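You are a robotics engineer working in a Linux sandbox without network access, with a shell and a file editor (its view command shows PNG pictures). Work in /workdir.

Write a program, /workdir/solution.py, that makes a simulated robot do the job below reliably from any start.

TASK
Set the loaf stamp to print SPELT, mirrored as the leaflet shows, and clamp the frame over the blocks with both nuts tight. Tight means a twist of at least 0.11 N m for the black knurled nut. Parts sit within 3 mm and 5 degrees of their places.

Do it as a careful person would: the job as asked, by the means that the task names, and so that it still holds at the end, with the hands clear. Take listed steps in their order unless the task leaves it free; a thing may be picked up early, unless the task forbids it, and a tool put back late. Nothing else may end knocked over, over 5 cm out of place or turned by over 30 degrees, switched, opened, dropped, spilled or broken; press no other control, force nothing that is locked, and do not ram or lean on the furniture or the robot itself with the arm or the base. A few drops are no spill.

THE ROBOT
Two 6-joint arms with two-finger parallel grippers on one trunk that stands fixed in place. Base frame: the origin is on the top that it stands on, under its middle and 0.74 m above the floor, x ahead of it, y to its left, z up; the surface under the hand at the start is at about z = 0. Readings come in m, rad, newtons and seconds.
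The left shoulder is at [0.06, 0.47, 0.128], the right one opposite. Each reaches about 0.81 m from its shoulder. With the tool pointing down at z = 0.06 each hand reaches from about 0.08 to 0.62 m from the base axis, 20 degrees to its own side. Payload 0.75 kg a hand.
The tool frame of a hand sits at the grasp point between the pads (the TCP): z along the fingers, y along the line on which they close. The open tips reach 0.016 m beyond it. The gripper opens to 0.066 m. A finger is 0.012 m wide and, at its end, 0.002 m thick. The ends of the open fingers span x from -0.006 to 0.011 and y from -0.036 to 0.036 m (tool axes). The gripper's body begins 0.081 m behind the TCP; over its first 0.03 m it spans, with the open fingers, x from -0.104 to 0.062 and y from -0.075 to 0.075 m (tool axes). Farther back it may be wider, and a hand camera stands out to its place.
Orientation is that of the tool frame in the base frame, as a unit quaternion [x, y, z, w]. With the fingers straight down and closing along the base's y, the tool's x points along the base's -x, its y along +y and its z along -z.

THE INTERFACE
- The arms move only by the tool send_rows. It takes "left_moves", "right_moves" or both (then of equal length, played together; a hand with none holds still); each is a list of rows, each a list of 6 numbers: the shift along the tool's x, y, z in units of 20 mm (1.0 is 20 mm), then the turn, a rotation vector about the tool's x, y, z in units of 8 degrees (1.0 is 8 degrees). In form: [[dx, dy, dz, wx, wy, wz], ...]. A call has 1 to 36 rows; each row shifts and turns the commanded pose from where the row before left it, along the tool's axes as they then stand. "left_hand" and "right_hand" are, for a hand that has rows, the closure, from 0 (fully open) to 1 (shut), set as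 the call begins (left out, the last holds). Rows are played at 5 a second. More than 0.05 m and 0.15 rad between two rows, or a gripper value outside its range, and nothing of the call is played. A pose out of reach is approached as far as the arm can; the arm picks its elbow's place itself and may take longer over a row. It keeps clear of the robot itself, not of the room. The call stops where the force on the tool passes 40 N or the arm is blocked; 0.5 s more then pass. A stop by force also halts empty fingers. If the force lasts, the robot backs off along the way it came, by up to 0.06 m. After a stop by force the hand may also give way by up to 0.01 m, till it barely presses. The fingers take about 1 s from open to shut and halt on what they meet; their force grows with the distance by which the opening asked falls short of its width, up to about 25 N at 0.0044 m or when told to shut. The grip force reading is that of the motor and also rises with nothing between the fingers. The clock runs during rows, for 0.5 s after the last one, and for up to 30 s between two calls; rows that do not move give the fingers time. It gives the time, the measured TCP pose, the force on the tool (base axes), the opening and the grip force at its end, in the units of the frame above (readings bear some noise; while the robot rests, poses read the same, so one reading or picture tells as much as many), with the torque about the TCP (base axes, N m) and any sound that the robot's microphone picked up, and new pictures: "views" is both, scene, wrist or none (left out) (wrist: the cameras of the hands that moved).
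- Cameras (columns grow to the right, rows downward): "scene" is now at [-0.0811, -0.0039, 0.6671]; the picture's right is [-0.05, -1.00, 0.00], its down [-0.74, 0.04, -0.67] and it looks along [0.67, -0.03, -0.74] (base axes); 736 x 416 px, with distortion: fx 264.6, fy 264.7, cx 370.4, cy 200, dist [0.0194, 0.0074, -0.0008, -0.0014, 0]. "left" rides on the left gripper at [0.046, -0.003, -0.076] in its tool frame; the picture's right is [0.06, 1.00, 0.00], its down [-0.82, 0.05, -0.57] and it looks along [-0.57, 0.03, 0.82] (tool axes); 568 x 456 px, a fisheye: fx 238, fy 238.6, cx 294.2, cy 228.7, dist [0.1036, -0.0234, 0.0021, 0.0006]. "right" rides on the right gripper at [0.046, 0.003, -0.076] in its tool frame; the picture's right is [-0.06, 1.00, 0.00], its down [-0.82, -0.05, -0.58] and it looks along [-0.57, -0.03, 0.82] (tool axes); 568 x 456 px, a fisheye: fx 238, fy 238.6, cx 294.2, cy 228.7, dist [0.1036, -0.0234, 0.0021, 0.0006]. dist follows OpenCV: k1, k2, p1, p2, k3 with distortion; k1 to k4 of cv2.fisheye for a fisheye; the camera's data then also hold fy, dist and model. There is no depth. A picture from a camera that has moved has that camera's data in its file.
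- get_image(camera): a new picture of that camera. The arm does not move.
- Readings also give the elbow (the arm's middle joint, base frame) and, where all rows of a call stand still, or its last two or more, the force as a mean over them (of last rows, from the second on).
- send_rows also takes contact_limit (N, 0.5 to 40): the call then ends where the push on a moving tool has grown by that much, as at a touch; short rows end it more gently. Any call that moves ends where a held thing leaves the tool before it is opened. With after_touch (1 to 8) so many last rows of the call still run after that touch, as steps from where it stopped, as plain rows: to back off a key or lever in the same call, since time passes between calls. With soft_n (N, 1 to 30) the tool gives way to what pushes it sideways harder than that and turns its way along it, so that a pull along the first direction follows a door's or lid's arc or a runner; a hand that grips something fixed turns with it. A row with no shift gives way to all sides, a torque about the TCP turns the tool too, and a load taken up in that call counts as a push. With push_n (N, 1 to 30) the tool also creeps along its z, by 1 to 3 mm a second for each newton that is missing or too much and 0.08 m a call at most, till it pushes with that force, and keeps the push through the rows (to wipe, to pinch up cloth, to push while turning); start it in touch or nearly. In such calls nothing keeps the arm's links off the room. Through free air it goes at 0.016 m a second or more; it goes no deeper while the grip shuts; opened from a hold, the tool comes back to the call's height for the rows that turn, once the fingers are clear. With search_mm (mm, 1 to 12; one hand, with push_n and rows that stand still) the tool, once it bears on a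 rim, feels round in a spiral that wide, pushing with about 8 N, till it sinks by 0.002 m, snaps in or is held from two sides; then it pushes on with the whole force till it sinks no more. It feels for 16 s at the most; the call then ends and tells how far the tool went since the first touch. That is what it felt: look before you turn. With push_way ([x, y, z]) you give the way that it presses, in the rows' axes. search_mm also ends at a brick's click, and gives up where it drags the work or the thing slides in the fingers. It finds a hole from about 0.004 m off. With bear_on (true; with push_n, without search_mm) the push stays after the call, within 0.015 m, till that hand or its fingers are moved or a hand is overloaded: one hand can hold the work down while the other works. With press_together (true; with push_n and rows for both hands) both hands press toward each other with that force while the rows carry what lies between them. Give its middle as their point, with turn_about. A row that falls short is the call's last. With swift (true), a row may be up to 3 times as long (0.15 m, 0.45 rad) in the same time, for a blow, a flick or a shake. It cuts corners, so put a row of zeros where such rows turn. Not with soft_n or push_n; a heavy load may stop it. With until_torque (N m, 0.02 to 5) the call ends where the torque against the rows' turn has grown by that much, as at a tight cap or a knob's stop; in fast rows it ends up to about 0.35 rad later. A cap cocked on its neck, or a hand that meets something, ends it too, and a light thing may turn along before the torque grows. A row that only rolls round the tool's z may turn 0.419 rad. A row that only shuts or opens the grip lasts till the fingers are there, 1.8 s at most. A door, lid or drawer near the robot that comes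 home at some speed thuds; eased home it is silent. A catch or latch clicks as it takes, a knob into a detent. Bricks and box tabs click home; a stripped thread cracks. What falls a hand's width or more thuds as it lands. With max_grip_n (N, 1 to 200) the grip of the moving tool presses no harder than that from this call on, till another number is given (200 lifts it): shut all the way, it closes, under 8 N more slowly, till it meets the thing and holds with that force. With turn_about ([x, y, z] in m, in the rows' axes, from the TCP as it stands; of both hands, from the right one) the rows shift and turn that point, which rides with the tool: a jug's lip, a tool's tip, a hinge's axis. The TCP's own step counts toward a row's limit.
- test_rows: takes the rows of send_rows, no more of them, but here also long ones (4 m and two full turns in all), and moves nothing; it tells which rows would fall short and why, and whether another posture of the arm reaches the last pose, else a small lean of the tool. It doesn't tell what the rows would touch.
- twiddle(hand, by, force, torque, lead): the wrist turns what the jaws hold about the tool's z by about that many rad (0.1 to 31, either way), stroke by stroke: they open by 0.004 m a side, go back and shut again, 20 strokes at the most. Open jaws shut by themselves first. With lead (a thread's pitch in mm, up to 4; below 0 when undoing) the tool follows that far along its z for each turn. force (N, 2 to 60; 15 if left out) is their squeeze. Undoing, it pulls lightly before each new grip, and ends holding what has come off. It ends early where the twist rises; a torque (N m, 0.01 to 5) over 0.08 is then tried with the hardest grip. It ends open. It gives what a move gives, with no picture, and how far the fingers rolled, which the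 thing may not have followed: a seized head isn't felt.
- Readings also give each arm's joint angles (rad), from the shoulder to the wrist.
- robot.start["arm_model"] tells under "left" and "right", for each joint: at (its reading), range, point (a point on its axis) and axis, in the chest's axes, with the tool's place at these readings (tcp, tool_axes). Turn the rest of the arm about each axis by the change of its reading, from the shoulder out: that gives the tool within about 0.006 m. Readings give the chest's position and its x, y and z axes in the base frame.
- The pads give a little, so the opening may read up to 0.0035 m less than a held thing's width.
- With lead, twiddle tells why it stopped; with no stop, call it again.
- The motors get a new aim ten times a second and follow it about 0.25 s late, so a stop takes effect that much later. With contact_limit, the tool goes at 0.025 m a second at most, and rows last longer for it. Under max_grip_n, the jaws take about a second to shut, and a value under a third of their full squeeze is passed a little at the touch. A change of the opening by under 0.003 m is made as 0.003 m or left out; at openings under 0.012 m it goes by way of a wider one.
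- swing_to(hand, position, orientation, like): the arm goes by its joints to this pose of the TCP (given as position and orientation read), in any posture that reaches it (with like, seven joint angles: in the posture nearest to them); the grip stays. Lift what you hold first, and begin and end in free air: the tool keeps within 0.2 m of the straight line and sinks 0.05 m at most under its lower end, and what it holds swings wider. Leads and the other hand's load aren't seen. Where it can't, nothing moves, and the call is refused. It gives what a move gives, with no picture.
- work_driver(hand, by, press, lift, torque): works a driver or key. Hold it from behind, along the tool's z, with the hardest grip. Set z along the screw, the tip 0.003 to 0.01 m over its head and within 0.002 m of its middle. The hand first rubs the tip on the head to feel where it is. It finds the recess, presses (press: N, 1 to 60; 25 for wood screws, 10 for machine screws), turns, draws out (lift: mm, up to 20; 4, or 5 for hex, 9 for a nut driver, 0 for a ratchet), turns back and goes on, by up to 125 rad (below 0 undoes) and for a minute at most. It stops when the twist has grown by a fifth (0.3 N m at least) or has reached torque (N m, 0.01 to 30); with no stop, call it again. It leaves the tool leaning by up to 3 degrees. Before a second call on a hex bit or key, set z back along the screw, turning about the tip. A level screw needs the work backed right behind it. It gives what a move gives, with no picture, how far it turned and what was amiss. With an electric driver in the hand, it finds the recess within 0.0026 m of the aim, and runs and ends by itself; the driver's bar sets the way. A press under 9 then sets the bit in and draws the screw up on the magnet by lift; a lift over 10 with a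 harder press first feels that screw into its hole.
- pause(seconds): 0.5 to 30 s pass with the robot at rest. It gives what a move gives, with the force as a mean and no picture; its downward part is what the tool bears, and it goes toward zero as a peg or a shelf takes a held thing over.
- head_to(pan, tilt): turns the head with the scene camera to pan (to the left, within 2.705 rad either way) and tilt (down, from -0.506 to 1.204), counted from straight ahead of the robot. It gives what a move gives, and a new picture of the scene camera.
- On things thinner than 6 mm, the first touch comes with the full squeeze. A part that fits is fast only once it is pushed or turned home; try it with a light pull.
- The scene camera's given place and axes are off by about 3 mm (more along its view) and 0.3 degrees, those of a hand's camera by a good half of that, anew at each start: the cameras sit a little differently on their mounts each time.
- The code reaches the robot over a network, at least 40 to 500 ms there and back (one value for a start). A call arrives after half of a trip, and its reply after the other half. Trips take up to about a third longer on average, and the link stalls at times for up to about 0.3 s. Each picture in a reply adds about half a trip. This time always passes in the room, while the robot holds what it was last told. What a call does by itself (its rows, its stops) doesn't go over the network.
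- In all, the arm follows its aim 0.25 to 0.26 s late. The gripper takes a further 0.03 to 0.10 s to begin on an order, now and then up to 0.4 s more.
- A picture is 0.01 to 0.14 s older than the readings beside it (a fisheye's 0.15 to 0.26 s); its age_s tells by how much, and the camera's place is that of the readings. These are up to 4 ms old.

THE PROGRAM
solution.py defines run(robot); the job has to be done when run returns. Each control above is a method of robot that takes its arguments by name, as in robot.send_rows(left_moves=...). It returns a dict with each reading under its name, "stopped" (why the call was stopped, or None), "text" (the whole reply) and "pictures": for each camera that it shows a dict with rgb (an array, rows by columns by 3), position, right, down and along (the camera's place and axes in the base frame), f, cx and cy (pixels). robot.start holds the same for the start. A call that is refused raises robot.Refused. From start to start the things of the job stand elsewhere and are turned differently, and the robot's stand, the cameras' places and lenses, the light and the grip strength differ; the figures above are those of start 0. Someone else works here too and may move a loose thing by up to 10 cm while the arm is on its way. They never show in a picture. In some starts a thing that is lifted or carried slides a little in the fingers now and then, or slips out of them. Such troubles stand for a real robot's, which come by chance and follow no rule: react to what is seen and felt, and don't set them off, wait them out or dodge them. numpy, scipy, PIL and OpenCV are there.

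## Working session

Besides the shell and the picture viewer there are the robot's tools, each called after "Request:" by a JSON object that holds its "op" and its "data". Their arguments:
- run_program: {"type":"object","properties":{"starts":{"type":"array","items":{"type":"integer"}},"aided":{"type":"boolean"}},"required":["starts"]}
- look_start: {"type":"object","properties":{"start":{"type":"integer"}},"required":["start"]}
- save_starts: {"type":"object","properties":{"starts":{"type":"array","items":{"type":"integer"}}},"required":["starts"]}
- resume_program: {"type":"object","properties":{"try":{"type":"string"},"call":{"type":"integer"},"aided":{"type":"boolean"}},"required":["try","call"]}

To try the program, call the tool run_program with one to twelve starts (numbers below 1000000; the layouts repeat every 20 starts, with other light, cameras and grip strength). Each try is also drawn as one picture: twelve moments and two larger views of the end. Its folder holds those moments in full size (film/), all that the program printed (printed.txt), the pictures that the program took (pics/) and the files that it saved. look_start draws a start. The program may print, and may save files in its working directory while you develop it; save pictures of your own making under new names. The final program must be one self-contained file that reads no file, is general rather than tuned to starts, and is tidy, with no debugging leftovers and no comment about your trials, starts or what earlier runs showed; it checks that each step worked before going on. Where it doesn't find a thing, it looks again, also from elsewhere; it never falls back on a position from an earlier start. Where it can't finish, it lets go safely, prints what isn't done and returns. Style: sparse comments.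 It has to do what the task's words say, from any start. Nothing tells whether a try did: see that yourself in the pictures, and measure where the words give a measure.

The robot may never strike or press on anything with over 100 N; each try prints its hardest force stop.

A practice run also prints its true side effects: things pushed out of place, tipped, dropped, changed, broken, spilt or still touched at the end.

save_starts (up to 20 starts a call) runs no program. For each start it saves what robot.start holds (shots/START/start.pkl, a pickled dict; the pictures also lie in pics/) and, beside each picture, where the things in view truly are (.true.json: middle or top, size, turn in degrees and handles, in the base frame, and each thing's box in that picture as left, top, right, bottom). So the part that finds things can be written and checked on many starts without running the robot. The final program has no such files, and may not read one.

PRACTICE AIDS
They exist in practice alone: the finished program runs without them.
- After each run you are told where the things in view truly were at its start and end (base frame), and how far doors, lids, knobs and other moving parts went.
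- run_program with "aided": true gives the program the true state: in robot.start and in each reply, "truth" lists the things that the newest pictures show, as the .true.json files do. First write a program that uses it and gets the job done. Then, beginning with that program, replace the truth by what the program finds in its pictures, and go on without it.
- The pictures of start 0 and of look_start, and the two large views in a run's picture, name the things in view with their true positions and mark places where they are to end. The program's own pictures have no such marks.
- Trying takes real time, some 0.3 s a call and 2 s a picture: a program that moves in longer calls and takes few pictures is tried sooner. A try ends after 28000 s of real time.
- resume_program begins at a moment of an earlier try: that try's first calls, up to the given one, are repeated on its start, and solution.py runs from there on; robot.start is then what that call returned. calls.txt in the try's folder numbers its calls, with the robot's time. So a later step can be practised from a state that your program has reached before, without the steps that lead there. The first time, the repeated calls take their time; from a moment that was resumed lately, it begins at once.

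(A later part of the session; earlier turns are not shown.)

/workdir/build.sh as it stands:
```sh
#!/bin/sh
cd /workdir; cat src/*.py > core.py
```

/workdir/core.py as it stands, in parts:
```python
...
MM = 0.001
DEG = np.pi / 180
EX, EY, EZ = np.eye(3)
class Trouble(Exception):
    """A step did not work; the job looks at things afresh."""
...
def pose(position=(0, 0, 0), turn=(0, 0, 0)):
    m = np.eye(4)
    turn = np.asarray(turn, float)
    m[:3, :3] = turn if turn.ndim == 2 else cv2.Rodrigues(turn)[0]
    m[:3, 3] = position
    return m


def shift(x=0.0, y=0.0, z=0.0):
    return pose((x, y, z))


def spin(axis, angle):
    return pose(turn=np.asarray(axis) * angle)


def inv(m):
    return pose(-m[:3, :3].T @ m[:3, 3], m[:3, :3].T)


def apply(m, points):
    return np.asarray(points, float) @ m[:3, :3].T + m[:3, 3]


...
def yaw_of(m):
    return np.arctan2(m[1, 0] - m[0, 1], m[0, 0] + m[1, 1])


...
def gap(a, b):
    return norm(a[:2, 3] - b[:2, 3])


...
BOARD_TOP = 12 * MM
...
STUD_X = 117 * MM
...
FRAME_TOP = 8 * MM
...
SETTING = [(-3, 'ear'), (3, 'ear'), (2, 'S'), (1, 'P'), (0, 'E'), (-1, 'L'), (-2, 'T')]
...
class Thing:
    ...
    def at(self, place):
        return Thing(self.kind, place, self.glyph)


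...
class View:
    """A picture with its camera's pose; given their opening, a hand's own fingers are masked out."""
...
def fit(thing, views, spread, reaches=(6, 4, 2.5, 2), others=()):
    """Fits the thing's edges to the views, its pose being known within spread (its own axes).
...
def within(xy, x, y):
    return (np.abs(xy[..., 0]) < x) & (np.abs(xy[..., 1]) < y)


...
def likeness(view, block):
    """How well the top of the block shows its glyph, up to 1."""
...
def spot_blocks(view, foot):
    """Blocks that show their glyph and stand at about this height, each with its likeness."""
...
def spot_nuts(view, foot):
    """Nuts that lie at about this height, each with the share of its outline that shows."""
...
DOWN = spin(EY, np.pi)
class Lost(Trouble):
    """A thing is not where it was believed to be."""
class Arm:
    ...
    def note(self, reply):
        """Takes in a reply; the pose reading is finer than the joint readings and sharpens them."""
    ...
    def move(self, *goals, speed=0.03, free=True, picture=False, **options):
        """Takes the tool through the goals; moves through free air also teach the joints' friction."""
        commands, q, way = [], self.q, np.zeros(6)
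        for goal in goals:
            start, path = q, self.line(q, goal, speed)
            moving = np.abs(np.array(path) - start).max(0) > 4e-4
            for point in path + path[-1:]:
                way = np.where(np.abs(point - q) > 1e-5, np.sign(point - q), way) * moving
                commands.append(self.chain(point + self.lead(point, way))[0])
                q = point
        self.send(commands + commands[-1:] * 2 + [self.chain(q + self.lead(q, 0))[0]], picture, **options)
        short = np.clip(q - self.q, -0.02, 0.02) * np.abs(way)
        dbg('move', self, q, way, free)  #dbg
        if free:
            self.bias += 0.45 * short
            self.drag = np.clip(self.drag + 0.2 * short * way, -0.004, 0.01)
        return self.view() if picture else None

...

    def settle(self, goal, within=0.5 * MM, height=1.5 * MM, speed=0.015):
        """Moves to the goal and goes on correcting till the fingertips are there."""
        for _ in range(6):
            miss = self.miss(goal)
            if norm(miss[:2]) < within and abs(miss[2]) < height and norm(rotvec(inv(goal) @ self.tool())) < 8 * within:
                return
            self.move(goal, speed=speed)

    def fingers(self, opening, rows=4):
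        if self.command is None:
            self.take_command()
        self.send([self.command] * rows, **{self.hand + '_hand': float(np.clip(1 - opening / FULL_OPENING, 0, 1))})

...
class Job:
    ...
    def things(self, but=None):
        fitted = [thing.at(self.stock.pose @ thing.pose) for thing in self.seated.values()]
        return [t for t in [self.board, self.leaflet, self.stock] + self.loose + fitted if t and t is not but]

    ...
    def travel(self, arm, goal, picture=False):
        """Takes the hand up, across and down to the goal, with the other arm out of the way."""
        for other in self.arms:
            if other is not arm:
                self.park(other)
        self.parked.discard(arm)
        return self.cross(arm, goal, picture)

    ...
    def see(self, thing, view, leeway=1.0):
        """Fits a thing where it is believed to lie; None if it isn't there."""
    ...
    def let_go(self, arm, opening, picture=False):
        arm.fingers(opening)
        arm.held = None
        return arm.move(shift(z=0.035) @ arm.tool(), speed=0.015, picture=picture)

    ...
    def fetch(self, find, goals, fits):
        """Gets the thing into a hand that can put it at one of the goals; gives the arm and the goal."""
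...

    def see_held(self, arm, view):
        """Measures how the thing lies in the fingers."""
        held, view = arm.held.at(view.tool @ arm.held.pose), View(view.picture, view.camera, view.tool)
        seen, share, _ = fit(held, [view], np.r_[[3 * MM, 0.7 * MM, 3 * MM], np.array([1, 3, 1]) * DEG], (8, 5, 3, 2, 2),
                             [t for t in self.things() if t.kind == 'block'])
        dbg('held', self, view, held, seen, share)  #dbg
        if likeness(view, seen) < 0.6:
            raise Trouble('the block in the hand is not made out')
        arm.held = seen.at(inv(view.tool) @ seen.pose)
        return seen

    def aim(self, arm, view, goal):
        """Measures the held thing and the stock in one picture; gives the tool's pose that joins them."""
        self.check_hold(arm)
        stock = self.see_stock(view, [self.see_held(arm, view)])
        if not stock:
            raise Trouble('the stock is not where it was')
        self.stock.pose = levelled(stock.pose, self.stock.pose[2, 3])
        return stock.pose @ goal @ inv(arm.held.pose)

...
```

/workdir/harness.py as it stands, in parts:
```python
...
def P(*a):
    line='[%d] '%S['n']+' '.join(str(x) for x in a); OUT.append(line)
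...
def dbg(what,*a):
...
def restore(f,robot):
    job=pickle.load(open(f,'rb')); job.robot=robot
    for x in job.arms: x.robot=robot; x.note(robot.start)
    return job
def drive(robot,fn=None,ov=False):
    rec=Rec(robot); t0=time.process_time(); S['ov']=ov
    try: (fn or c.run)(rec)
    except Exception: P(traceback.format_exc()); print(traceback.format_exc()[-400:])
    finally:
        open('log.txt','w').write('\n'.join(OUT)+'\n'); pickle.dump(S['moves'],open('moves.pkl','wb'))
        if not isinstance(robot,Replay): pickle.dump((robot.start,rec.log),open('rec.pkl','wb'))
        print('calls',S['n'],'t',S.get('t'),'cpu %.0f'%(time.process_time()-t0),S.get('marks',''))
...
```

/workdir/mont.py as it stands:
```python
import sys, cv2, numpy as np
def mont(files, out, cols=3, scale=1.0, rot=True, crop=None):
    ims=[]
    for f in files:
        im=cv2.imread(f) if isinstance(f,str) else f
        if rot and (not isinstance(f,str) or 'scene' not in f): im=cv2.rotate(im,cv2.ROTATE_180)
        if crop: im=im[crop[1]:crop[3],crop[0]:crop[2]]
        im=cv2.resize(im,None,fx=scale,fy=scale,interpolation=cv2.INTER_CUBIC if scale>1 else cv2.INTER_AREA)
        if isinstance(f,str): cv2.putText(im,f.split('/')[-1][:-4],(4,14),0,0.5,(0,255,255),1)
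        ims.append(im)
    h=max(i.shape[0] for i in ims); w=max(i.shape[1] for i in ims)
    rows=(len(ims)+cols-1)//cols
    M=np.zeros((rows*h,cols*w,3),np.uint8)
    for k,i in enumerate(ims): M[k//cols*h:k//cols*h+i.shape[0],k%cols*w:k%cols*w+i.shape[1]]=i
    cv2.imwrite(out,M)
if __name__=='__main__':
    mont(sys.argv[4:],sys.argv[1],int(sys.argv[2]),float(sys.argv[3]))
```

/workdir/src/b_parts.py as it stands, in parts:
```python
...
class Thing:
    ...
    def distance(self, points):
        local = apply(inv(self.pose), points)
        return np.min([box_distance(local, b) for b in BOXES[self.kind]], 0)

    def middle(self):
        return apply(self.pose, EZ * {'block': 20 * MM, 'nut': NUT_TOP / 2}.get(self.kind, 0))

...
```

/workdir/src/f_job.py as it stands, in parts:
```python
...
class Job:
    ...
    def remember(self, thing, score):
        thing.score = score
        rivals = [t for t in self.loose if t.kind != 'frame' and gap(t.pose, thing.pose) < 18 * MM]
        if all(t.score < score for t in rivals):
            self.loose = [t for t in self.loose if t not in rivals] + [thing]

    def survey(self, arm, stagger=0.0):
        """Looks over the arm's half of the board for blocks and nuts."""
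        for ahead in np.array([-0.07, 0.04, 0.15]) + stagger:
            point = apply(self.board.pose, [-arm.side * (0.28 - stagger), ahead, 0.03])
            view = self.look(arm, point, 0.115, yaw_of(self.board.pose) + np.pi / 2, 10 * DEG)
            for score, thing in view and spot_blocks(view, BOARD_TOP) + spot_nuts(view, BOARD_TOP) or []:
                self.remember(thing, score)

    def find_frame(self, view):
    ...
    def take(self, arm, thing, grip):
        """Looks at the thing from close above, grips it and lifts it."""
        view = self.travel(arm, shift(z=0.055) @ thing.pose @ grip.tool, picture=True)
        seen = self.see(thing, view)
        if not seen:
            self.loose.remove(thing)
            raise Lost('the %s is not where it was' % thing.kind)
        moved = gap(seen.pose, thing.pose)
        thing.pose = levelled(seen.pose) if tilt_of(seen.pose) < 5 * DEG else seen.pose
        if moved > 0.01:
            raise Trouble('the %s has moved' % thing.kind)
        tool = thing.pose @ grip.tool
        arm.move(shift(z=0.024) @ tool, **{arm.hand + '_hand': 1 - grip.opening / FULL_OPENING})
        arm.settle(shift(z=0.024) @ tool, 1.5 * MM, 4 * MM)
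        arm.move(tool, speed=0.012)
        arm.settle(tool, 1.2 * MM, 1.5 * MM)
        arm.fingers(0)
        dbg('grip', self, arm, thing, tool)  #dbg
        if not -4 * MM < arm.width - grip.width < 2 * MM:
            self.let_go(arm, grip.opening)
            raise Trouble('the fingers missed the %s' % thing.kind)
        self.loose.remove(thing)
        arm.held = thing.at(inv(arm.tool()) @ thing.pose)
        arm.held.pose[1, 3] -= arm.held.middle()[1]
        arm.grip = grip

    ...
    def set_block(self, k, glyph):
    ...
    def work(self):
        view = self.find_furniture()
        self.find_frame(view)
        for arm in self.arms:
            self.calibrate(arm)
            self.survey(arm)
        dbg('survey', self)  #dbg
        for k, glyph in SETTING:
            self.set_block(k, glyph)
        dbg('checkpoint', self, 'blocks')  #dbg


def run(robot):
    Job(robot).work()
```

```bash
cd /workdir; python3 - <<'EOF'
import re
p='src/e_arm.py'; s=open(p).read()
s=s.replace("self.bias += 0.45 * short","self.bias += 0.2 * short").replace("self.drag + 0.2 * short * way, -0.004, 0.01","self.drag + 0.08 * short * way, -0.003, 0.01")
s=s.replace("def settle(self, goal, within=0.5 * MM, height=1.5 * MM, speed=0.015):","def settle(self, goal, within=0.7 * MM, height=2 * MM, speed=0.015):")
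open(p,'w').write(s)
p='src/f_job.py'; s=open(p).read()
s=s.replace("""    def survey(self, arm, stagger=0.0):""","""    def notice(self, view):
        for score, thing in spot_blocks(view, BOARD_TOP) + spot_nuts(view, BOARD_TOP):
            if self.stock.distance(thing.middle()) > 5 * MM and gap(thing.pose, self.stock.pose) > 0:
                self.remember(thing, score)

    def survey(self, arm, stagger=0.0):""")
s=s.replace("""            for score, thing in view and spot_blocks(view, BOARD_TOP) + spot_nuts(view, BOARD_TOP) or []:
                self.remember(thing, score)
""","""            if view:
                self.notice(view)
""")
s=s.replace("""            self.loose.remove(thing)
            raise Lost('the %s is not where it was' % thing.kind)""","""            self.loose.remove(thing)
            self.notice(view)
            raise Lost('the %s is not where it was' % thing.kind)""")
s=s.replace("""        for k, glyph in SETTING:
            self.set_block(k, glyph)
""","""        for k, glyph in SETTING:
            for attempt in range(4):
                try:
                    self.set_block(k, glyph)
                    break
                except Trouble as trouble:
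                    print(trouble)
                    if attempt:
                        for arm in self.arms:
                            self.survey(arm)
""")
s=s.replace("""            if self.stock.distance(thing.middle()) > 5 * MM and gap(thing.pose, self.stock.pose) > 0:""","""            if not within(apply(inv(self.stock.pose), thing.middle()), 0.15, 0.055):""")
open(p,'w').write(s)
EOF
./build.sh; cat > solution.py <<'EOF'
import sys
sys.path.insert(0,'/workdir')
import harness
def run(robot):
    harness.drive(robot,ov=True)
EOF
```

```text
(no output)
```

Request:
{"op": "run_program", "data": {"starts": [3], "aided": true}}

```text
start 3: the program ran to its end; ended at 429 s after 148 calls; force stops 0; side effects: none; picture: runs/012_start3/film.png
truly, at the start (base frame, m): walnut stamp stock middle [0.365, 0.07, 0.038], turned -90.0 degrees; letter-p block middle [0.31, 0.27, 0.031], turned -90.0 degrees; wheat-ear block middle [0.398, 0.241, 0.031], turned 85.0 degrees; letter-t block middle [0.404, 0.363, 0.03], turned 76.0 degrees; letter-l block middle [0.31, -0.13, 0.03], turned -88.0 degrees; wheat-ear block middle [0.318, -0.242, 0.031], turned 170.0 degrees; letter-s block middle [0.418, -0.295, 0.031], turned -25.0 degrees; letter-e block middle [0.441, 0.315, 0.03], turned 84.0 degrees; keeper frame middle [0.49, 0.136, 0.016], turned 96.0 degrees; black knurled nut middle [0.363, -0.185, 0.019], turned 114.0 degrees; black knurled nut middle [0.518, -0.273, 0.019], turned -9.0 degrees; letter-y block middle [0.39, -0.13, 0.031], turned -94.0 degrees; loaf stamp board middle [0.37, 0.07, 0.006], turned -90.0 degrees; loaf stamp leaflet middle [0.645, -0.17, 0.133], turned -90.0 degrees; letter-o block middle [0.31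, 0.335, 0.031], turned -93.0 degrees
truly, at the end (base frame, m): walnut stamp stock middle [0.365, 0.07, 0.038], turned -90.0 degrees; letter-p block middle [0.365, 0.042, 0.053], turned -90.0 degrees; wheat-ear block middle [0.365, 0.154, 0.053], turned -90.0 degrees; letter-t block middle [0.365, 0.126, 0.052], turned -90.0 degrees; letter-l block middle [0.288, 0.103, 0.03], turned -90.0 degrees; wheat-ear block middle [0.366, -0.014, 0.053], turned -90.0 degrees; letter-s block middle [0.365, 0.014, 0.053], turned -90.0 degrees; letter-e block middle [0.365, 0.07, 0.052], turned -90.0 degrees; keeper frame middle [0.49, 0.136, 0.016], turned 96.0 degrees; black knurled nut middle [0.363, -0.185, 0.019], turned 114.0 degrees; black knurled nut middle [0.518, -0.273, 0.019], turned -9.0 degrees; loaf stamp board middle [0.37, 0.07, 0.006], turned -90.0 degrees; letter-o block middle [0.31, 0.335, 0.031], turned -93.0 degrees; letter-y block middle [0.39, -0.13, 0.031], turned -94.0 degrees; napkin middle [0.548, -0.566, 0.026], its own corners [[0.475, -0.494, 0.001], [0.531, -0.617, 0.001], [0.5, -0.658, 0.01], [0.69, -0.5, 0.003]], 23% lying open; loaf stamp leaflet middle [0.645, -0.17, 0.133], turned -90.0 degrees
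the block is not where it was
the block is not where it was
the L block is not in sight
the L block is not in sight
calls 148 t 428.9 cpu 16 [('blocks', 148)]
```

```bash
cd /workdir; grep -n -A30 "PLAN block L" runs/012_start3/log.txt | cut -c1-170 | head -60; ls runs/012_start3/ov | tail -20; cat runs/012_start3/calls.txt | sed -n 95,125p | cut -c1-150
```

```text
92:[99] PLAN block L at [474. 235.  12.] left turn 0 lean 0 cost 0.0 to [366.  96.  34.] final
93-[100]   see block L 0.19 like 0.02 False wheat-ear  d[109.2  81.7 -23.4] yaw -81.7 tilt 0.8/0
94-[100] PRINT the block is not where it was
95:[100] PLAN block L at [ 313. -133.   13.] right turn 0 lean 0 cost 0.0 to [256.   7.  12.] RELAY
96-[102]   see block L 0.88 like 0.94 True letter-l b d[ 2.7 -2.9  0.3] yaw 0.0 tilt 0.8/0
97-[105]   grip w 28.8 miss [0.1 0.7 0.3]
98:[109] PLAN block L at [256.   7.  12.] left turn 0 lean 0 cost 0.0 to [366.  96.  34.] final
99-[111]   see block L 0.02 like 0.22 False letter-l b d[-34.3 -97.3   0.9] yaw 1.5 tilt 0.3/0
100-[111] PRINT the block is not where it was
101-[118] PRINT the L block is not in sight
102-[126] PRINT the L block is not in sight
103-[134] PLAN block T at [403. 362.  11.] left turn 0 lean 0 cost 0.0 to [366. 124.  34.] final
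104-[136]   see block T 0.88 like 0.96 True letter-t b d[-1.6 -2.1  0.3] yaw 0.1 tilt 0.6/0
105-[139]   grip w 28.8 miss [-0.8 -0.1 -0.1]
106-[140]   held 0.87 like 0.80 [ 0.  -0.   1.4][-0.1 -0.7 -0.2] letter-t b d[-0.  -1.7  0.2] yaw 0.1 tilt 0.7/0
107-[140]   stock 0.81 132 [-0.1 -0.9  0. ][ 0.3 -0.  -0.1] walnut sta d[ 0.4 -2.1  0. ] yaw 0.1 tilt 0.3/0
108-[143]   held 0.85 like 0.80 [ 0.1 -0.  -0. ][-0.1 -0.1 -0.1] letter-t b d[ 0.  -1.7  1. ] yaw 0.3 tilt 0.3/0
109-[143]   stock 0.94 71 [ 0.5  0.4 -0. ][ 0.2  0.1 -0. ] walnut sta d[ 0.8 -2.7 -0. ] yaw 0.1 tilt 0.2/0
110-[145]   hover [-0.5 -0.1 13. ][-0.   0.1 -0. ] F [-1.7, 2.6, -1.3]
111-[146]   hover [-0.4  0.3  0.4][ 0.2 -0.2 -0. ] F [-3.9, 4.2, 0.9]
112-[148]   see block T 0.99 like 0.92 True letter-t b d[ 0.7 -2.5  0.8] yaw -0.2 tilt 0.5/0
113-[148]   SEATED -2 [-0.1 -0.2  0.1][-0.4 -0.2 -0.2]
114-[148] checkpoint blocks
079_held.jpg
079_stock.jpg
081_held.jpg
081_stock.jpg
085_see.jpg
086_see.jpg
091_held.jpg
091_stock.jpg
094_held.jpg
094_stock.jpg
099_see.jpg
100_see.jpg
102_see.jpg
111_see.jpg
136_see.jpg
140_held.jpg
140_stock.jpg
143_held.jpg
143_stock.jpg
148_see.jpg
95 268.0 s send_rows
96 269.8 s send_rows
97 272.2 s send_rows
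98 273.9 s send_rows
99 276.1 s send_rows
100 281.4 s send_rows
101 288.9 s send_rows
102 293.4 s send_rows
103 295.5 s send_rows
104 297.7 s send_rows
105 299.5 s send_rows
106 304.1 s send_rows
107 306.3 s send_rows
108 308.0 s send_rows
109 310.2 s send_rows
110 315.9 s send_rows
111 320.5 s send_rows
112 325.4 s send_rows
113 328.1 s send_rows
114 330.8 s send_rows
115 334.6 s send_rows
116 337.6 s send_rows
117 340.2 s send_rows
118 342.9 s send_rows
119 347.4 s send_rows
120 349.5 s send_rows
121 352.1 s send_rows
122 354.8 s send_rows
123 358.6 s send_rows
124 361.5 s send_rows
125 364.1 s send_rows
```

```bash
cd /workdir/runs/012_start3; grep found log.txt | cut -c1-100; python3 ../../mont.py /tmp/m.png 3 0.45 ov/086_see.jpg ov/100_see.jpg ov/111_see.jpg
```

```text
[24] found frame None 0.00 keeper fra d[ 0.6 -2.8 -0. ] yaw 0.0 tilt 0.0/0
[24] found block P 0.96 letter-p b d[-1.6 -2.1 -0.1] yaw 0.0 tilt 0.0/0
[24] found block O 0.96 letter-o b d[-1.5 -2.4 -1.2] yaw -0.3 tilt 0.0/0
[24] found block E 0.93 letter-e b d[-0.9 -1.5  0.4] yaw -1.2 tilt 0.0/0
[24] found block ear 0.94 wheat-ear  d[-0.8 -1.4 -0.1] yaw -0.0 tilt 0.0/0
[24] found block T 0.96 letter-t b d[-1.3 -1.3 -0.2] yaw -0.2 tilt 0.0/0
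[24] found block L 0.81 wheat-ear  d[76.3 -6.4 -0.7] yaw -79.1 tilt 0.0/0
[24] found block ear 0.87 wheat-ear  d[ 3.3 -3.3 -0.9] yaw -0.5 tilt 0.0/0
[24] found block L 0.96 letter-l b d[ 2.8 -3.2  1.3] yaw -0.3 tilt 0.0/0
[24] found nut None 1.00 black knur d[ 4.4 -3.1 -1.9] yaw 66.0 tilt 0.0/0
[24] found block Y 0.96 letter-y b d[ 3.3 -1.8  0.2] yaw 0.0 tilt 0.0/0
[24] found block S 0.96 letter-s b d[ 3.7 -2.3 -0.3] yaw 0.5 tilt 0.0/0
[24] found nut None 1.00 black knur d[ 4.2 -1.5 -0.4] yaw 9.0 tilt 0.0/0
```

View /tmp/m.png

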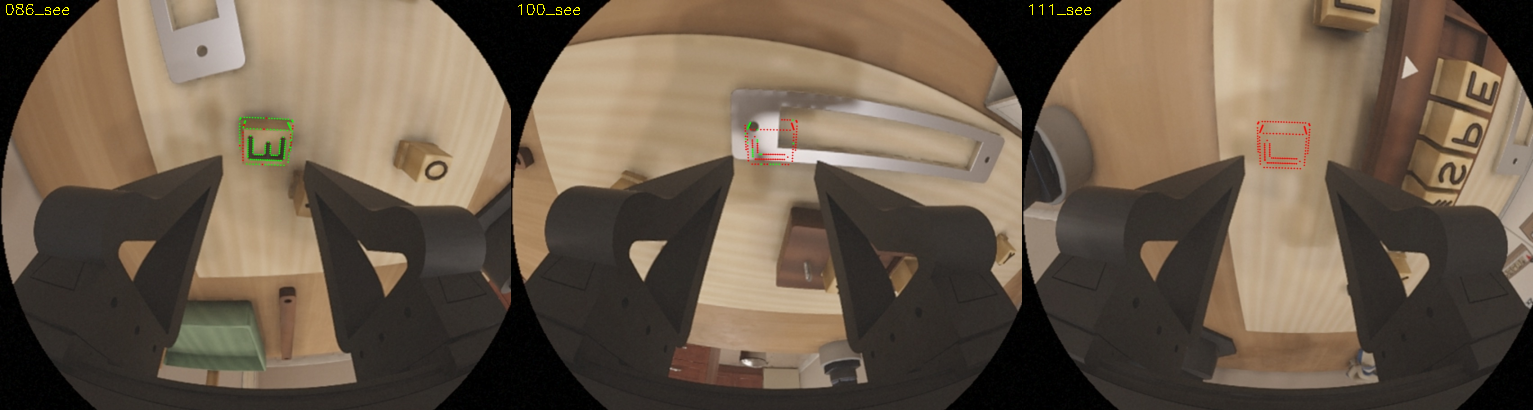

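```bash
cd /workdir; python3 - <<'EOF'
p='src/f_job.py'; s=open(p).read()
old=s[s.index("    def see_held(self"):s.index("    def aim(self")]
new='''    def see_held(self, arm, view):
        """Measures how the thing lies in the fingers."""
        held = arm.held.at(view.tool @ arm.held.pose)
        if held.kind != 'frame':
            view = View(view.picture, view.camera, view.tool)
        seen, share, _ = fit(held, [view], np.r_[[3 * MM, 0.7 * MM, 3 * MM], np.array([1, 3, 1]) * DEG], (8, 5, 3, 2, 2),
                             [t for t in self.things() if t.kind == 'block'])
        dbg('held', self, view, held, seen, share)  #dbg
        if likeness(view, seen) < 0.6 if held.kind == 'block' else share < 0.4:
            raise Trouble('the %s in the hand is not made out' % held.kind)
        arm.held = seen.at(inv(view.tool) @ seen.pose)
        return seen

'''
s=s.replace(old,new)
open(p,'w').write(s)
EOF
./build.sh
cat > solution.py <<'EOF'
import sys
sys.path.insert(0,'/workdir')
import harness as h, core as c, numpy as np
from core import *
def go(robot):
    self=h.restore('/workdir/runs/012_start3/job_blocks.pkl',robot)
    arm, goal = self.fetch(lambda: [t for t in self.loose if t.kind=='frame'][0], lambda: [self.stock.pose @ spin(EZ, a) for a in (0,np.pi)], lambda grip: True)
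    tool = self.stock.pose @ goal @ inv(arm.held.pose)
    view = self.travel(arm, shift(z=0.045) @ tool, picture=True)
    tool = self.aim(arm, view, goal)
    view = arm.move(shift(z=0.031) @ tool, speed=0.012, picture=True)
    tool = self.aim(arm, view, goal)
    arm.settle(shift(z=0.029) @ tool)
    h.dbg('hover', self, arm, tool)
    h.dbg('checkpoint',self,'hover')
    for z in (0.022,0.016,0.008,-0.003):
        view=arm.move(shift(z=z) @ tool, speed=0.004, free=False,picture=True)
        h.dbg('hover', self, arm, tool)
        try: self.aim(arm,view,goal)
        except Trouble as e: print(e)
    held=arm.held
    view=self.let_go(arm,0.066,picture=True)
    self.seated['frame']=held.at(goal)
    self.see(held.at(self.stock.pose@goal),view)
    h.dbg('checkpoint',self,'frame')
def run(robot):
    h.drive(robot,go,ov=True)
EOF
```

```text
(no output)
```

Request:
{"op": "resume_program", "data": {"try": "runs/012_start3", "call": 148, "aided": true}}

```text
start 3: the program ran to its end; ended at 473 s after 15 calls; force stops 0; side effects: none; picture: runs/013_start3/film.png
truly, at the start (base frame, m): walnut stamp stock middle [0.365, 0.07, 0.038], turned -90.0 degrees; letter-p block middle [0.31, 0.27, 0.031], turned -90.0 degrees; wheat-ear block middle [0.398, 0.241, 0.031], turned 85.0 degrees; letter-t block middle [0.404, 0.363, 0.03], turned 76.0 degrees; letter-l block middle [0.31, -0.13, 0.03], turned -88.0 degrees; wheat-ear block middle [0.318, -0.242, 0.031], turned 170.0 degrees; letter-s block middle [0.418, -0.295, 0.031], turned -25.0 degrees; letter-e block middle [0.441, 0.315, 0.03], turned 84.0 degrees; keeper frame middle [0.49, 0.136, 0.016], turned 96.0 degrees; black knurled nut middle [0.363, -0.185, 0.019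], turned 114.0 degrees; black knurled nut middle [0.518, -0.273, 0.019], turned -9.0 degrees; letter-y block middle [0.39, -0.13, 0.031], turned -94.0 degrees; loaf stamp board middle [0.37, 0.07, 0.006], turned -90.0 degrees; loaf stamp leaflet middle [0.645, -0.17, 0.133], turned -90.0 degrees; letter-o block middle [0.31, 0.335, 0.031], turned -93.0 degrees
truly, at the end (base frame, m): walnut stamp stock middle [0.365, 0.07, 0.038], turned -90.0 degrees; letter-p block middle [0.365, 0.042, 0.053], turned -90.0 degrees; wheat-ear block middle [0.365, 0.154, 0.053], turned -90.0 degrees; letter-t block middle [0.365, 0.126, 0.052], turned -90.0 degrees; letter-l block middle [0.288, 0.103, 0.03], turned -90.0 degrees; wheat-ear block middle [0.366, -0.014, 0.053], turned -90.0 degrees; letter-s block middle [0.365, 0.014, 0.053], turned -90.0 degrees; letter-e block middle [0.365, 0.07, 0.052], turned -90.0 degrees; keeper frame middle [0.366, 0.069, 0.048], turned -90.0 degrees; black knurled nut middle [0.363, -0.185, 0.019], turned 114.0 degrees; black knurled nut middle [0.518, -0.273, 0.019], turned -9.0 degrees; loaf stamp board middle [0.37, 0.07, 0.006], turned -90.0 degrees; letter-y block middle [0.39, -0.13, 0.031], turned -94.0 degrees; letter-o block middle [0.31, 0.335, 0.031], turned -93.0 degrees; loaf stamp leaflet middle [0.645, -0.17, 0.133], turned -90.0 degrees; napkin middle [0.548, -0.566, 0.026], its own corners [[0.475, -0.494, 0.001], [0.531, -0.617, 0.001], [0.5, -0.658, 0.01], [0.69, -0.5, 0.003]], 23% lying open
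calls 15 t 472.3 cpu 2 [('hover', 9), ('frame', 15)]
```

```bash
cd /workdir/runs/013_start3; cat log.txt | cut -c1-150; ls ov; python3 ../../mont.py /tmp/m.png 3 0.55 $(ls ov/*see.jpg | head -1) ov/006_held.jpg ov/007_held.jpg ov/007_stock.jpg ov/011_held.jpg ov/015_see.jpg
```

```text
[0] PLAN frame None at [491. 133.  12.] left turn 0 lean 0 cost 0.0 to [366.  67.  44.] final
[1]   see frame None 0.99  True keeper fra d[ 0.  -0.7 -0.4] yaw -0.2 tilt 0.1/0
[4]   grip w 53.5 miss [-0.6  0.1  1.3]
[5]   held 0.59  [-1.2 -0.1  0.5][ 0.8  0.2 -0.2] keeper fra d[ 0.7 -2.  -0.3] yaw 0.1 tilt 0.9/1
[5]   stock 0.71 80 [-1.2 -0.5 -0.1][0.1 0.1 0.1] walnut sta d[ 0.3 -1.5 -0.1] yaw 0.2 tilt 0.1/0
[6]   held 0.71  [-1.7  0.1  0.3][ 0.2 -0.5  0.1] keeper fra d[ 0.3 -0.3 -0.1] yaw 0.3 tilt 0.6/1
[6]   stock 0.87 114 [ 0.3  0.9 -0.7][ 0.1  0.1 -0.1] walnut sta d[ 1.1 -1.8 -0.7] yaw 0.1 tilt 0.1/0
[9]   hover [ 0.3 -0.3 28. ][ 0.1 -0.1 -0.1] F [-0.5, 0.5, -2.6]
[9] checkpoint hover
[10]   hover [-0.2 -0.5 22. ][0.  0.2 0.1] F [3.4, -4.6, -0.3]
[10]   held 0.87  [ 0.2  0.  -0. ][-0.   0.1  0. ] keeper fra d[ 0.6 -0.8  0.3] yaw 0.2 tilt 0.4/1
[10]   stock 0.79 126 [ 1.   0.4 -0.1][ 0.1 -0.1 -0.1] walnut sta d[ 1.5 -2.8 -0.1] yaw 0.0 tilt 0.2/0
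[11]   hover [-0.9 -0.4 15.9][-0.1  0.1  0.1] F [-1.0, 1.8, -2.3]
[11]   held 0.87  [ 0.7 -0.  -0.1][ 0.4 -0.5  0. ] keeper fra d[ 0.7 -0.9  0.1] yaw 0.3 tilt 0.4/1
[11]   stock 0.84 108 [-0.2 -0.1 -0.1][-0.  -0.1  0.1] walnut sta d[ 1.4 -2.6 -0.1] yaw 0.1 tilt 0.1/0
[12]   hover [-0.8  0.6  8.1][ 0.1  0.2 -0. ] F [2.0, -0.5, -2.6]
[12]   held 0.87  [-0.6  0.  -0. ][ 0.1 -0.  -0. ] keeper fra d[ 0.6 -0.3  0.3] yaw 0.1 tilt 0.7/1
[12]   stock 0.81 108 [-0.3 -0.3 -0.1][-0.   0.1  0. ] walnut sta d[ 1.1 -2.3 -0.1] yaw 0.1 tilt 0.1/0
[13]   hover [-0.6  0.4  0.2][0.  0.3 0. ] F [0.1, 0.4, 2.8]
[13]   held 0.94  [0.8 0.1 0.7][ 0.3 -0.2  0. ] keeper fra d[ 0.5 -1.2  0.1] yaw 0.2 tilt 0.9/0
[13]   stock 0.81 98 [ 0.1 -0.2 -0.1][0. 0. 0.] walnut sta d[ 1.  -2.4 -0.1] yaw 0.1 tilt 0.0/0
[15]   see frame None 0.95  True keeper fra d[ 0.5 -1.8  0.1] yaw 0.2 tilt 0.2/0
[15] checkpoint frame
001_see.jpg
005_held.jpg
005_stock.jpg
006_held.jpg
006_stock.jpg
010_held.jpg
010_stock.jpg
011_held.jpg
011_stock.jpg
012_held.jpg
012_stock.jpg
013_held.jpg
013_stock.jpg
015_see.jpg[ WARN:0@0.027] global loadsave.cpp:275 findDecoder imread_('ov/007_held.jpg'): can't open/read file: check file path/integrity
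Traceback (most recent call last):
  File "/workdir/runs/013_start3/../../mont.py", line 17, in <module>
    mont(sys.argv[4:],sys.argv[1],int(sys.argv[2]),float(sys.argv[3]))
    ~~~~^^^^^^^^^^^^^^^^^^^^^^^^^^^^^^^^^^^^^^^^^^^^^^^^^^^^^^^^^^^^^^
  File "/workdir/runs/013_start3/../../mont.py", line 8, in mont
    im=cv2.resize(im,None,fx=scale,fy=scale,interpolation=cv2.INTER_CUBIC if scale>1 else cv2.INTER_AREA)
cv2.error: OpenCV(4.12.0) /io/opencv/modules/imgproc/src/resize.cpp:4208: error: (-215:Assertion failed) !ssize.empty() in function 'resize'
```

View /tmp/m.png

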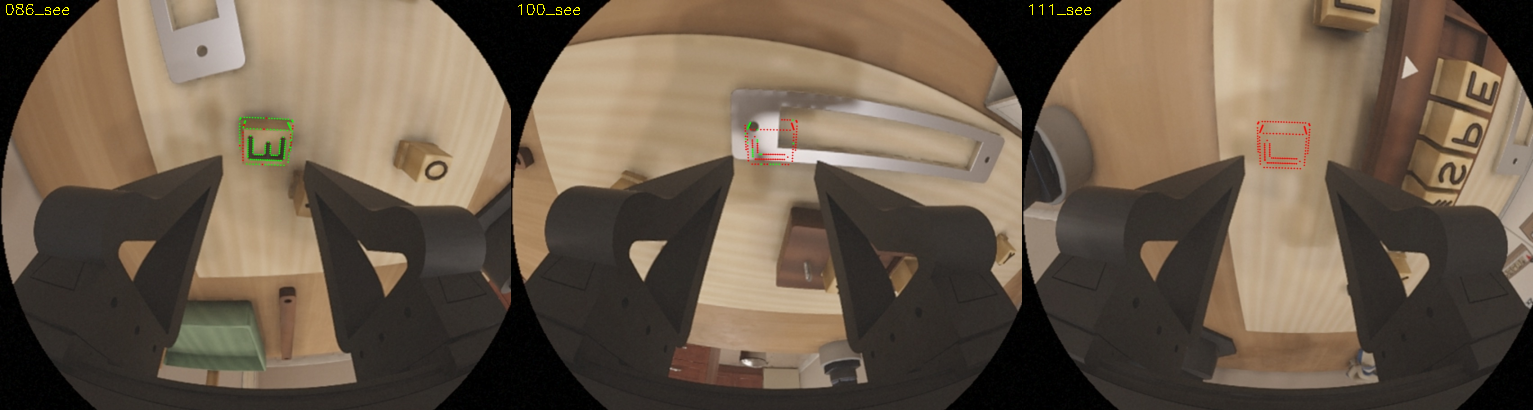

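```bash
cd /workdir/runs/013_start3; python3 ../../mont.py /tmp/m.png 2 0.6 ov/005_held.jpg ov/006_held.jpg ov/006_stock.jpg ov/015_see.jpg
```

```text
(no output)
```

View /tmp/m.png

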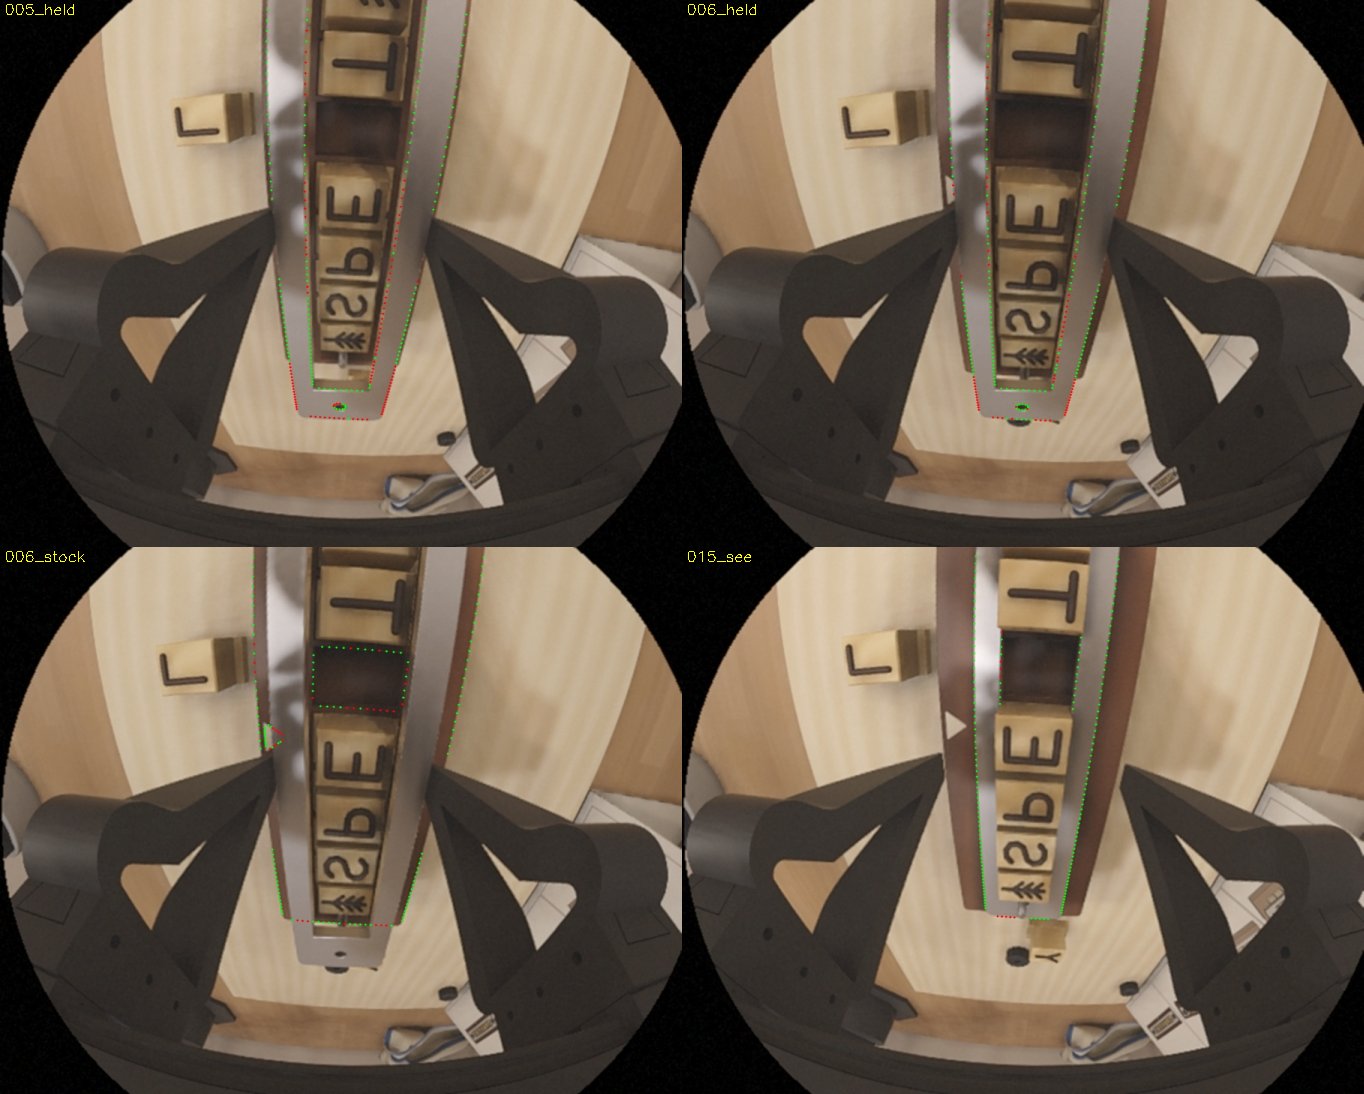

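```bash
cd /workdir; tail -3 runs/013_start3/calls.txt
cat > solution.py <<'EOF'
import sys
sys.path.insert(0,'/workdir')
import harness as h, core as c, numpy as np
from core import *
def go(robot):
    self=h.restore('/workdir/runs/013_start3/job_frame.pkl',robot)
    end=1
    seat=self.stock.pose@shift(end*STUD_X,0,FRAME_TOP)
    arm, goal = self.fetch(lambda: min([t for t in self.loose if t.kind=='nut'],key=lambda t:gap(t.pose,seat)), lambda: [seat @ spin(EZ, a*DEG) for a in range(0,360,30)], lambda grip: grip.lean==0)
    yaw=yaw_of(goal@arm.grip.tool@inv(DOWN)); print('yaw',yaw/DEG)
    goal=goal@spin(EZ,np.pi-yaw)
    tool = self.stock.pose @ goal @ inv(arm.held.pose)
    view = self.travel(arm, shift(z=0.035) @ tool, picture=True)
    tool = self.aim(arm, view, goal)
    view = arm.move(shift(z=0.017) @ tool, speed=0.012, picture=True)
    tool = self.aim(arm, view, goal)
    arm.settle(shift(z=0.016) @ tool)
    h.dbg('hover', self, arm, tool)
    self.tool=tool; self.goal=goal; self.arm=arm
    h.dbg('checkpoint',self,'hover')
    for z in (0.010,0.005):
        view=arm.move(shift(z=z) @ tool, speed=0.004, free=False,picture=True)
        h.dbg('hover', self, arm, tool)
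    for k in range(4):
        r=robot.twiddle(hand=arm.hand,by=12,lead=1.0,torque=0.2)
        arm.note(r); h.P(r['text']); h.dbg('hover', self, arm, tool)
        robot.get_image(camera=arm.hand)
def run(robot):
    h.drive(robot,go,ov=True)
EOF
```

```text
161 468.1 s send_rows
162 470.1 s send_rows
163 472.3 s send_rows
```

Request:
{"op": "resume_program", "data": {"try": "runs/013_start3", "call": 163, "aided": true}}

```text
start 3: the program ran to its end; ended at 498 s after 8 calls; force stops 0; side effects: ls nut1 is still touched; picture: runs/014_start3/film.png
truly, at the start (base frame, m): walnut stamp stock middle [0.365, 0.07, 0.038], turned -90.0 degrees; letter-p block middle [0.31, 0.27, 0.031], turned -90.0 degrees; wheat-ear block middle [0.398, 0.241, 0.031], turned 85.0 degrees; letter-t block middle [0.404, 0.363, 0.03], turned 76.0 degrees; letter-l block middle [0.31, -0.13, 0.03], turned -88.0 degrees; wheat-ear block middle [0.318, -0.242, 0.031], turned 170.0 degrees; letter-s block middle [0.418, -0.295, 0.031], turned -25.0 degrees; letter-e block middle [0.441, 0.315, 0.03], turned 84.0 degrees; keeper frame middle [0.49, 0.136, 0.016], turned 96.0 degrees; black knurled nut middle [0.363, -0.185, 0.019], turned 114.0 degrees; black knurled nut middle [0.518, -0.273, 0.019], turned -9.0 degrees; letter-y block middle [0.39, -0.13, 0.031], turned -94.0 degrees; loaf stamp board middle [0.37, 0.07, 0.006], turned -90.0 degrees; loaf stamp leaflet middle [0.645, -0.17, 0.133], turned -90.0 degrees; letter-o block middle [0.31, 0.335, 0.031], turned -93.0 degrees
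truly, at the end (base frame, m): walnut stamp stock middle [0.365, 0.07, 0.038], turned -90.0 degrees; letter-p block middle [0.365, 0.042, 0.053], turned -90.0 degrees; wheat-ear block middle [0.365, 0.154, 0.053], turned -90.0 degrees; letter-t block middle [0.365, 0.126, 0.052], turned -90.0 degrees; letter-l block middle [0.288, 0.103, 0.03], turned -90.0 degrees; wheat-ear block middle [0.366, -0.014, 0.053], turned -90.0 degrees; letter-s block middle [0.365, 0.014, 0.053], turned -90.0 degrees; letter-e block middle [0.365, 0.07, 0.052], turned -90.0 degrees; keeper frame middle [0.366, 0.069, 0.048], turned -90.0 degrees; black knurled nut middle [0.365, -0.046, 0.074], turned -156.0 degrees; black knurled nut middle [0.518, -0.273, 0.019], turned -9.0 degrees; letter-y block middle [0.39, -0.13, 0.031], turned -94.0 degrees; loaf stamp board middle [0.37, 0.07, 0.006], turned -90.0 degrees; letter-o block middle [0.31, 0.335, 0.031], turned -93.0 degrees; loaf stamp leaflet middle [0.645, -0.17, 0.133], turned -90.0 degrees; dark trug handle middle [0.425, 0.69, 0.008], turned -90.0 degrees
yaw 180.0
"solution.py", line 16, in go
    tool = self.aim(arm, view, goal)
  File "/workdir/core.py", line 1073, in aim
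    stock = self.see_stock(view, [self.see_held(arm, view)])
                                  ~~~~~~~~~~~~~^^^^^^^^^^^
  File "/workdir/core.py", line 1066, in see_held
    raise Trouble('the %s in the hand is not made out' % held.kind)
core.Trouble: the nut in the hand is not made out

calls 8 t 497.3 cpu 1
```

```bash
cd /workdir/runs/014_start3; cat log.txt | cut -c1-150 | head -8; python3 ../../mont.py /tmp/m.png 2 0.7 ov/*see.jpg ov/*_held.jpg ov/*_stock.jpg
```

```text
[0] PLAN nut None at [ 367. -188.   11.] right turn 0 lean 0 cost 0.0 to [366. -49.  52.] final
[2]   see nut None 0.93  True black knur d[ 3.7 -3.  -1.2] yaw 66.0 tilt 0.0/0
[6]   grip w 25.5 miss [ 0.5 -0.6 -0.8]
[6] PRINT yaw 180.0
[7]   held 0.48  [-0.5 -0.2  2. ][-0.   0.3  0. ] black knur d[ 1.1 -3.3  0.5] yaw 66.9 tilt 0.2/1
[7]   stock 0.90 97 [ 0.  -0.3 -0.7][ 0.2 -0.3 -0.1] walnut sta d[ 0.7 -2.5 -0.7] yaw 0.1 tilt 0.3/0
[8]   held 0.35  [-0.3 -0.   0.3][0.  0.3 0. ] black knur d[ 0.7 -3.4  1.1] yaw 66.1 tilt 0.7/1
[8] Traceback (most recent call last):
```

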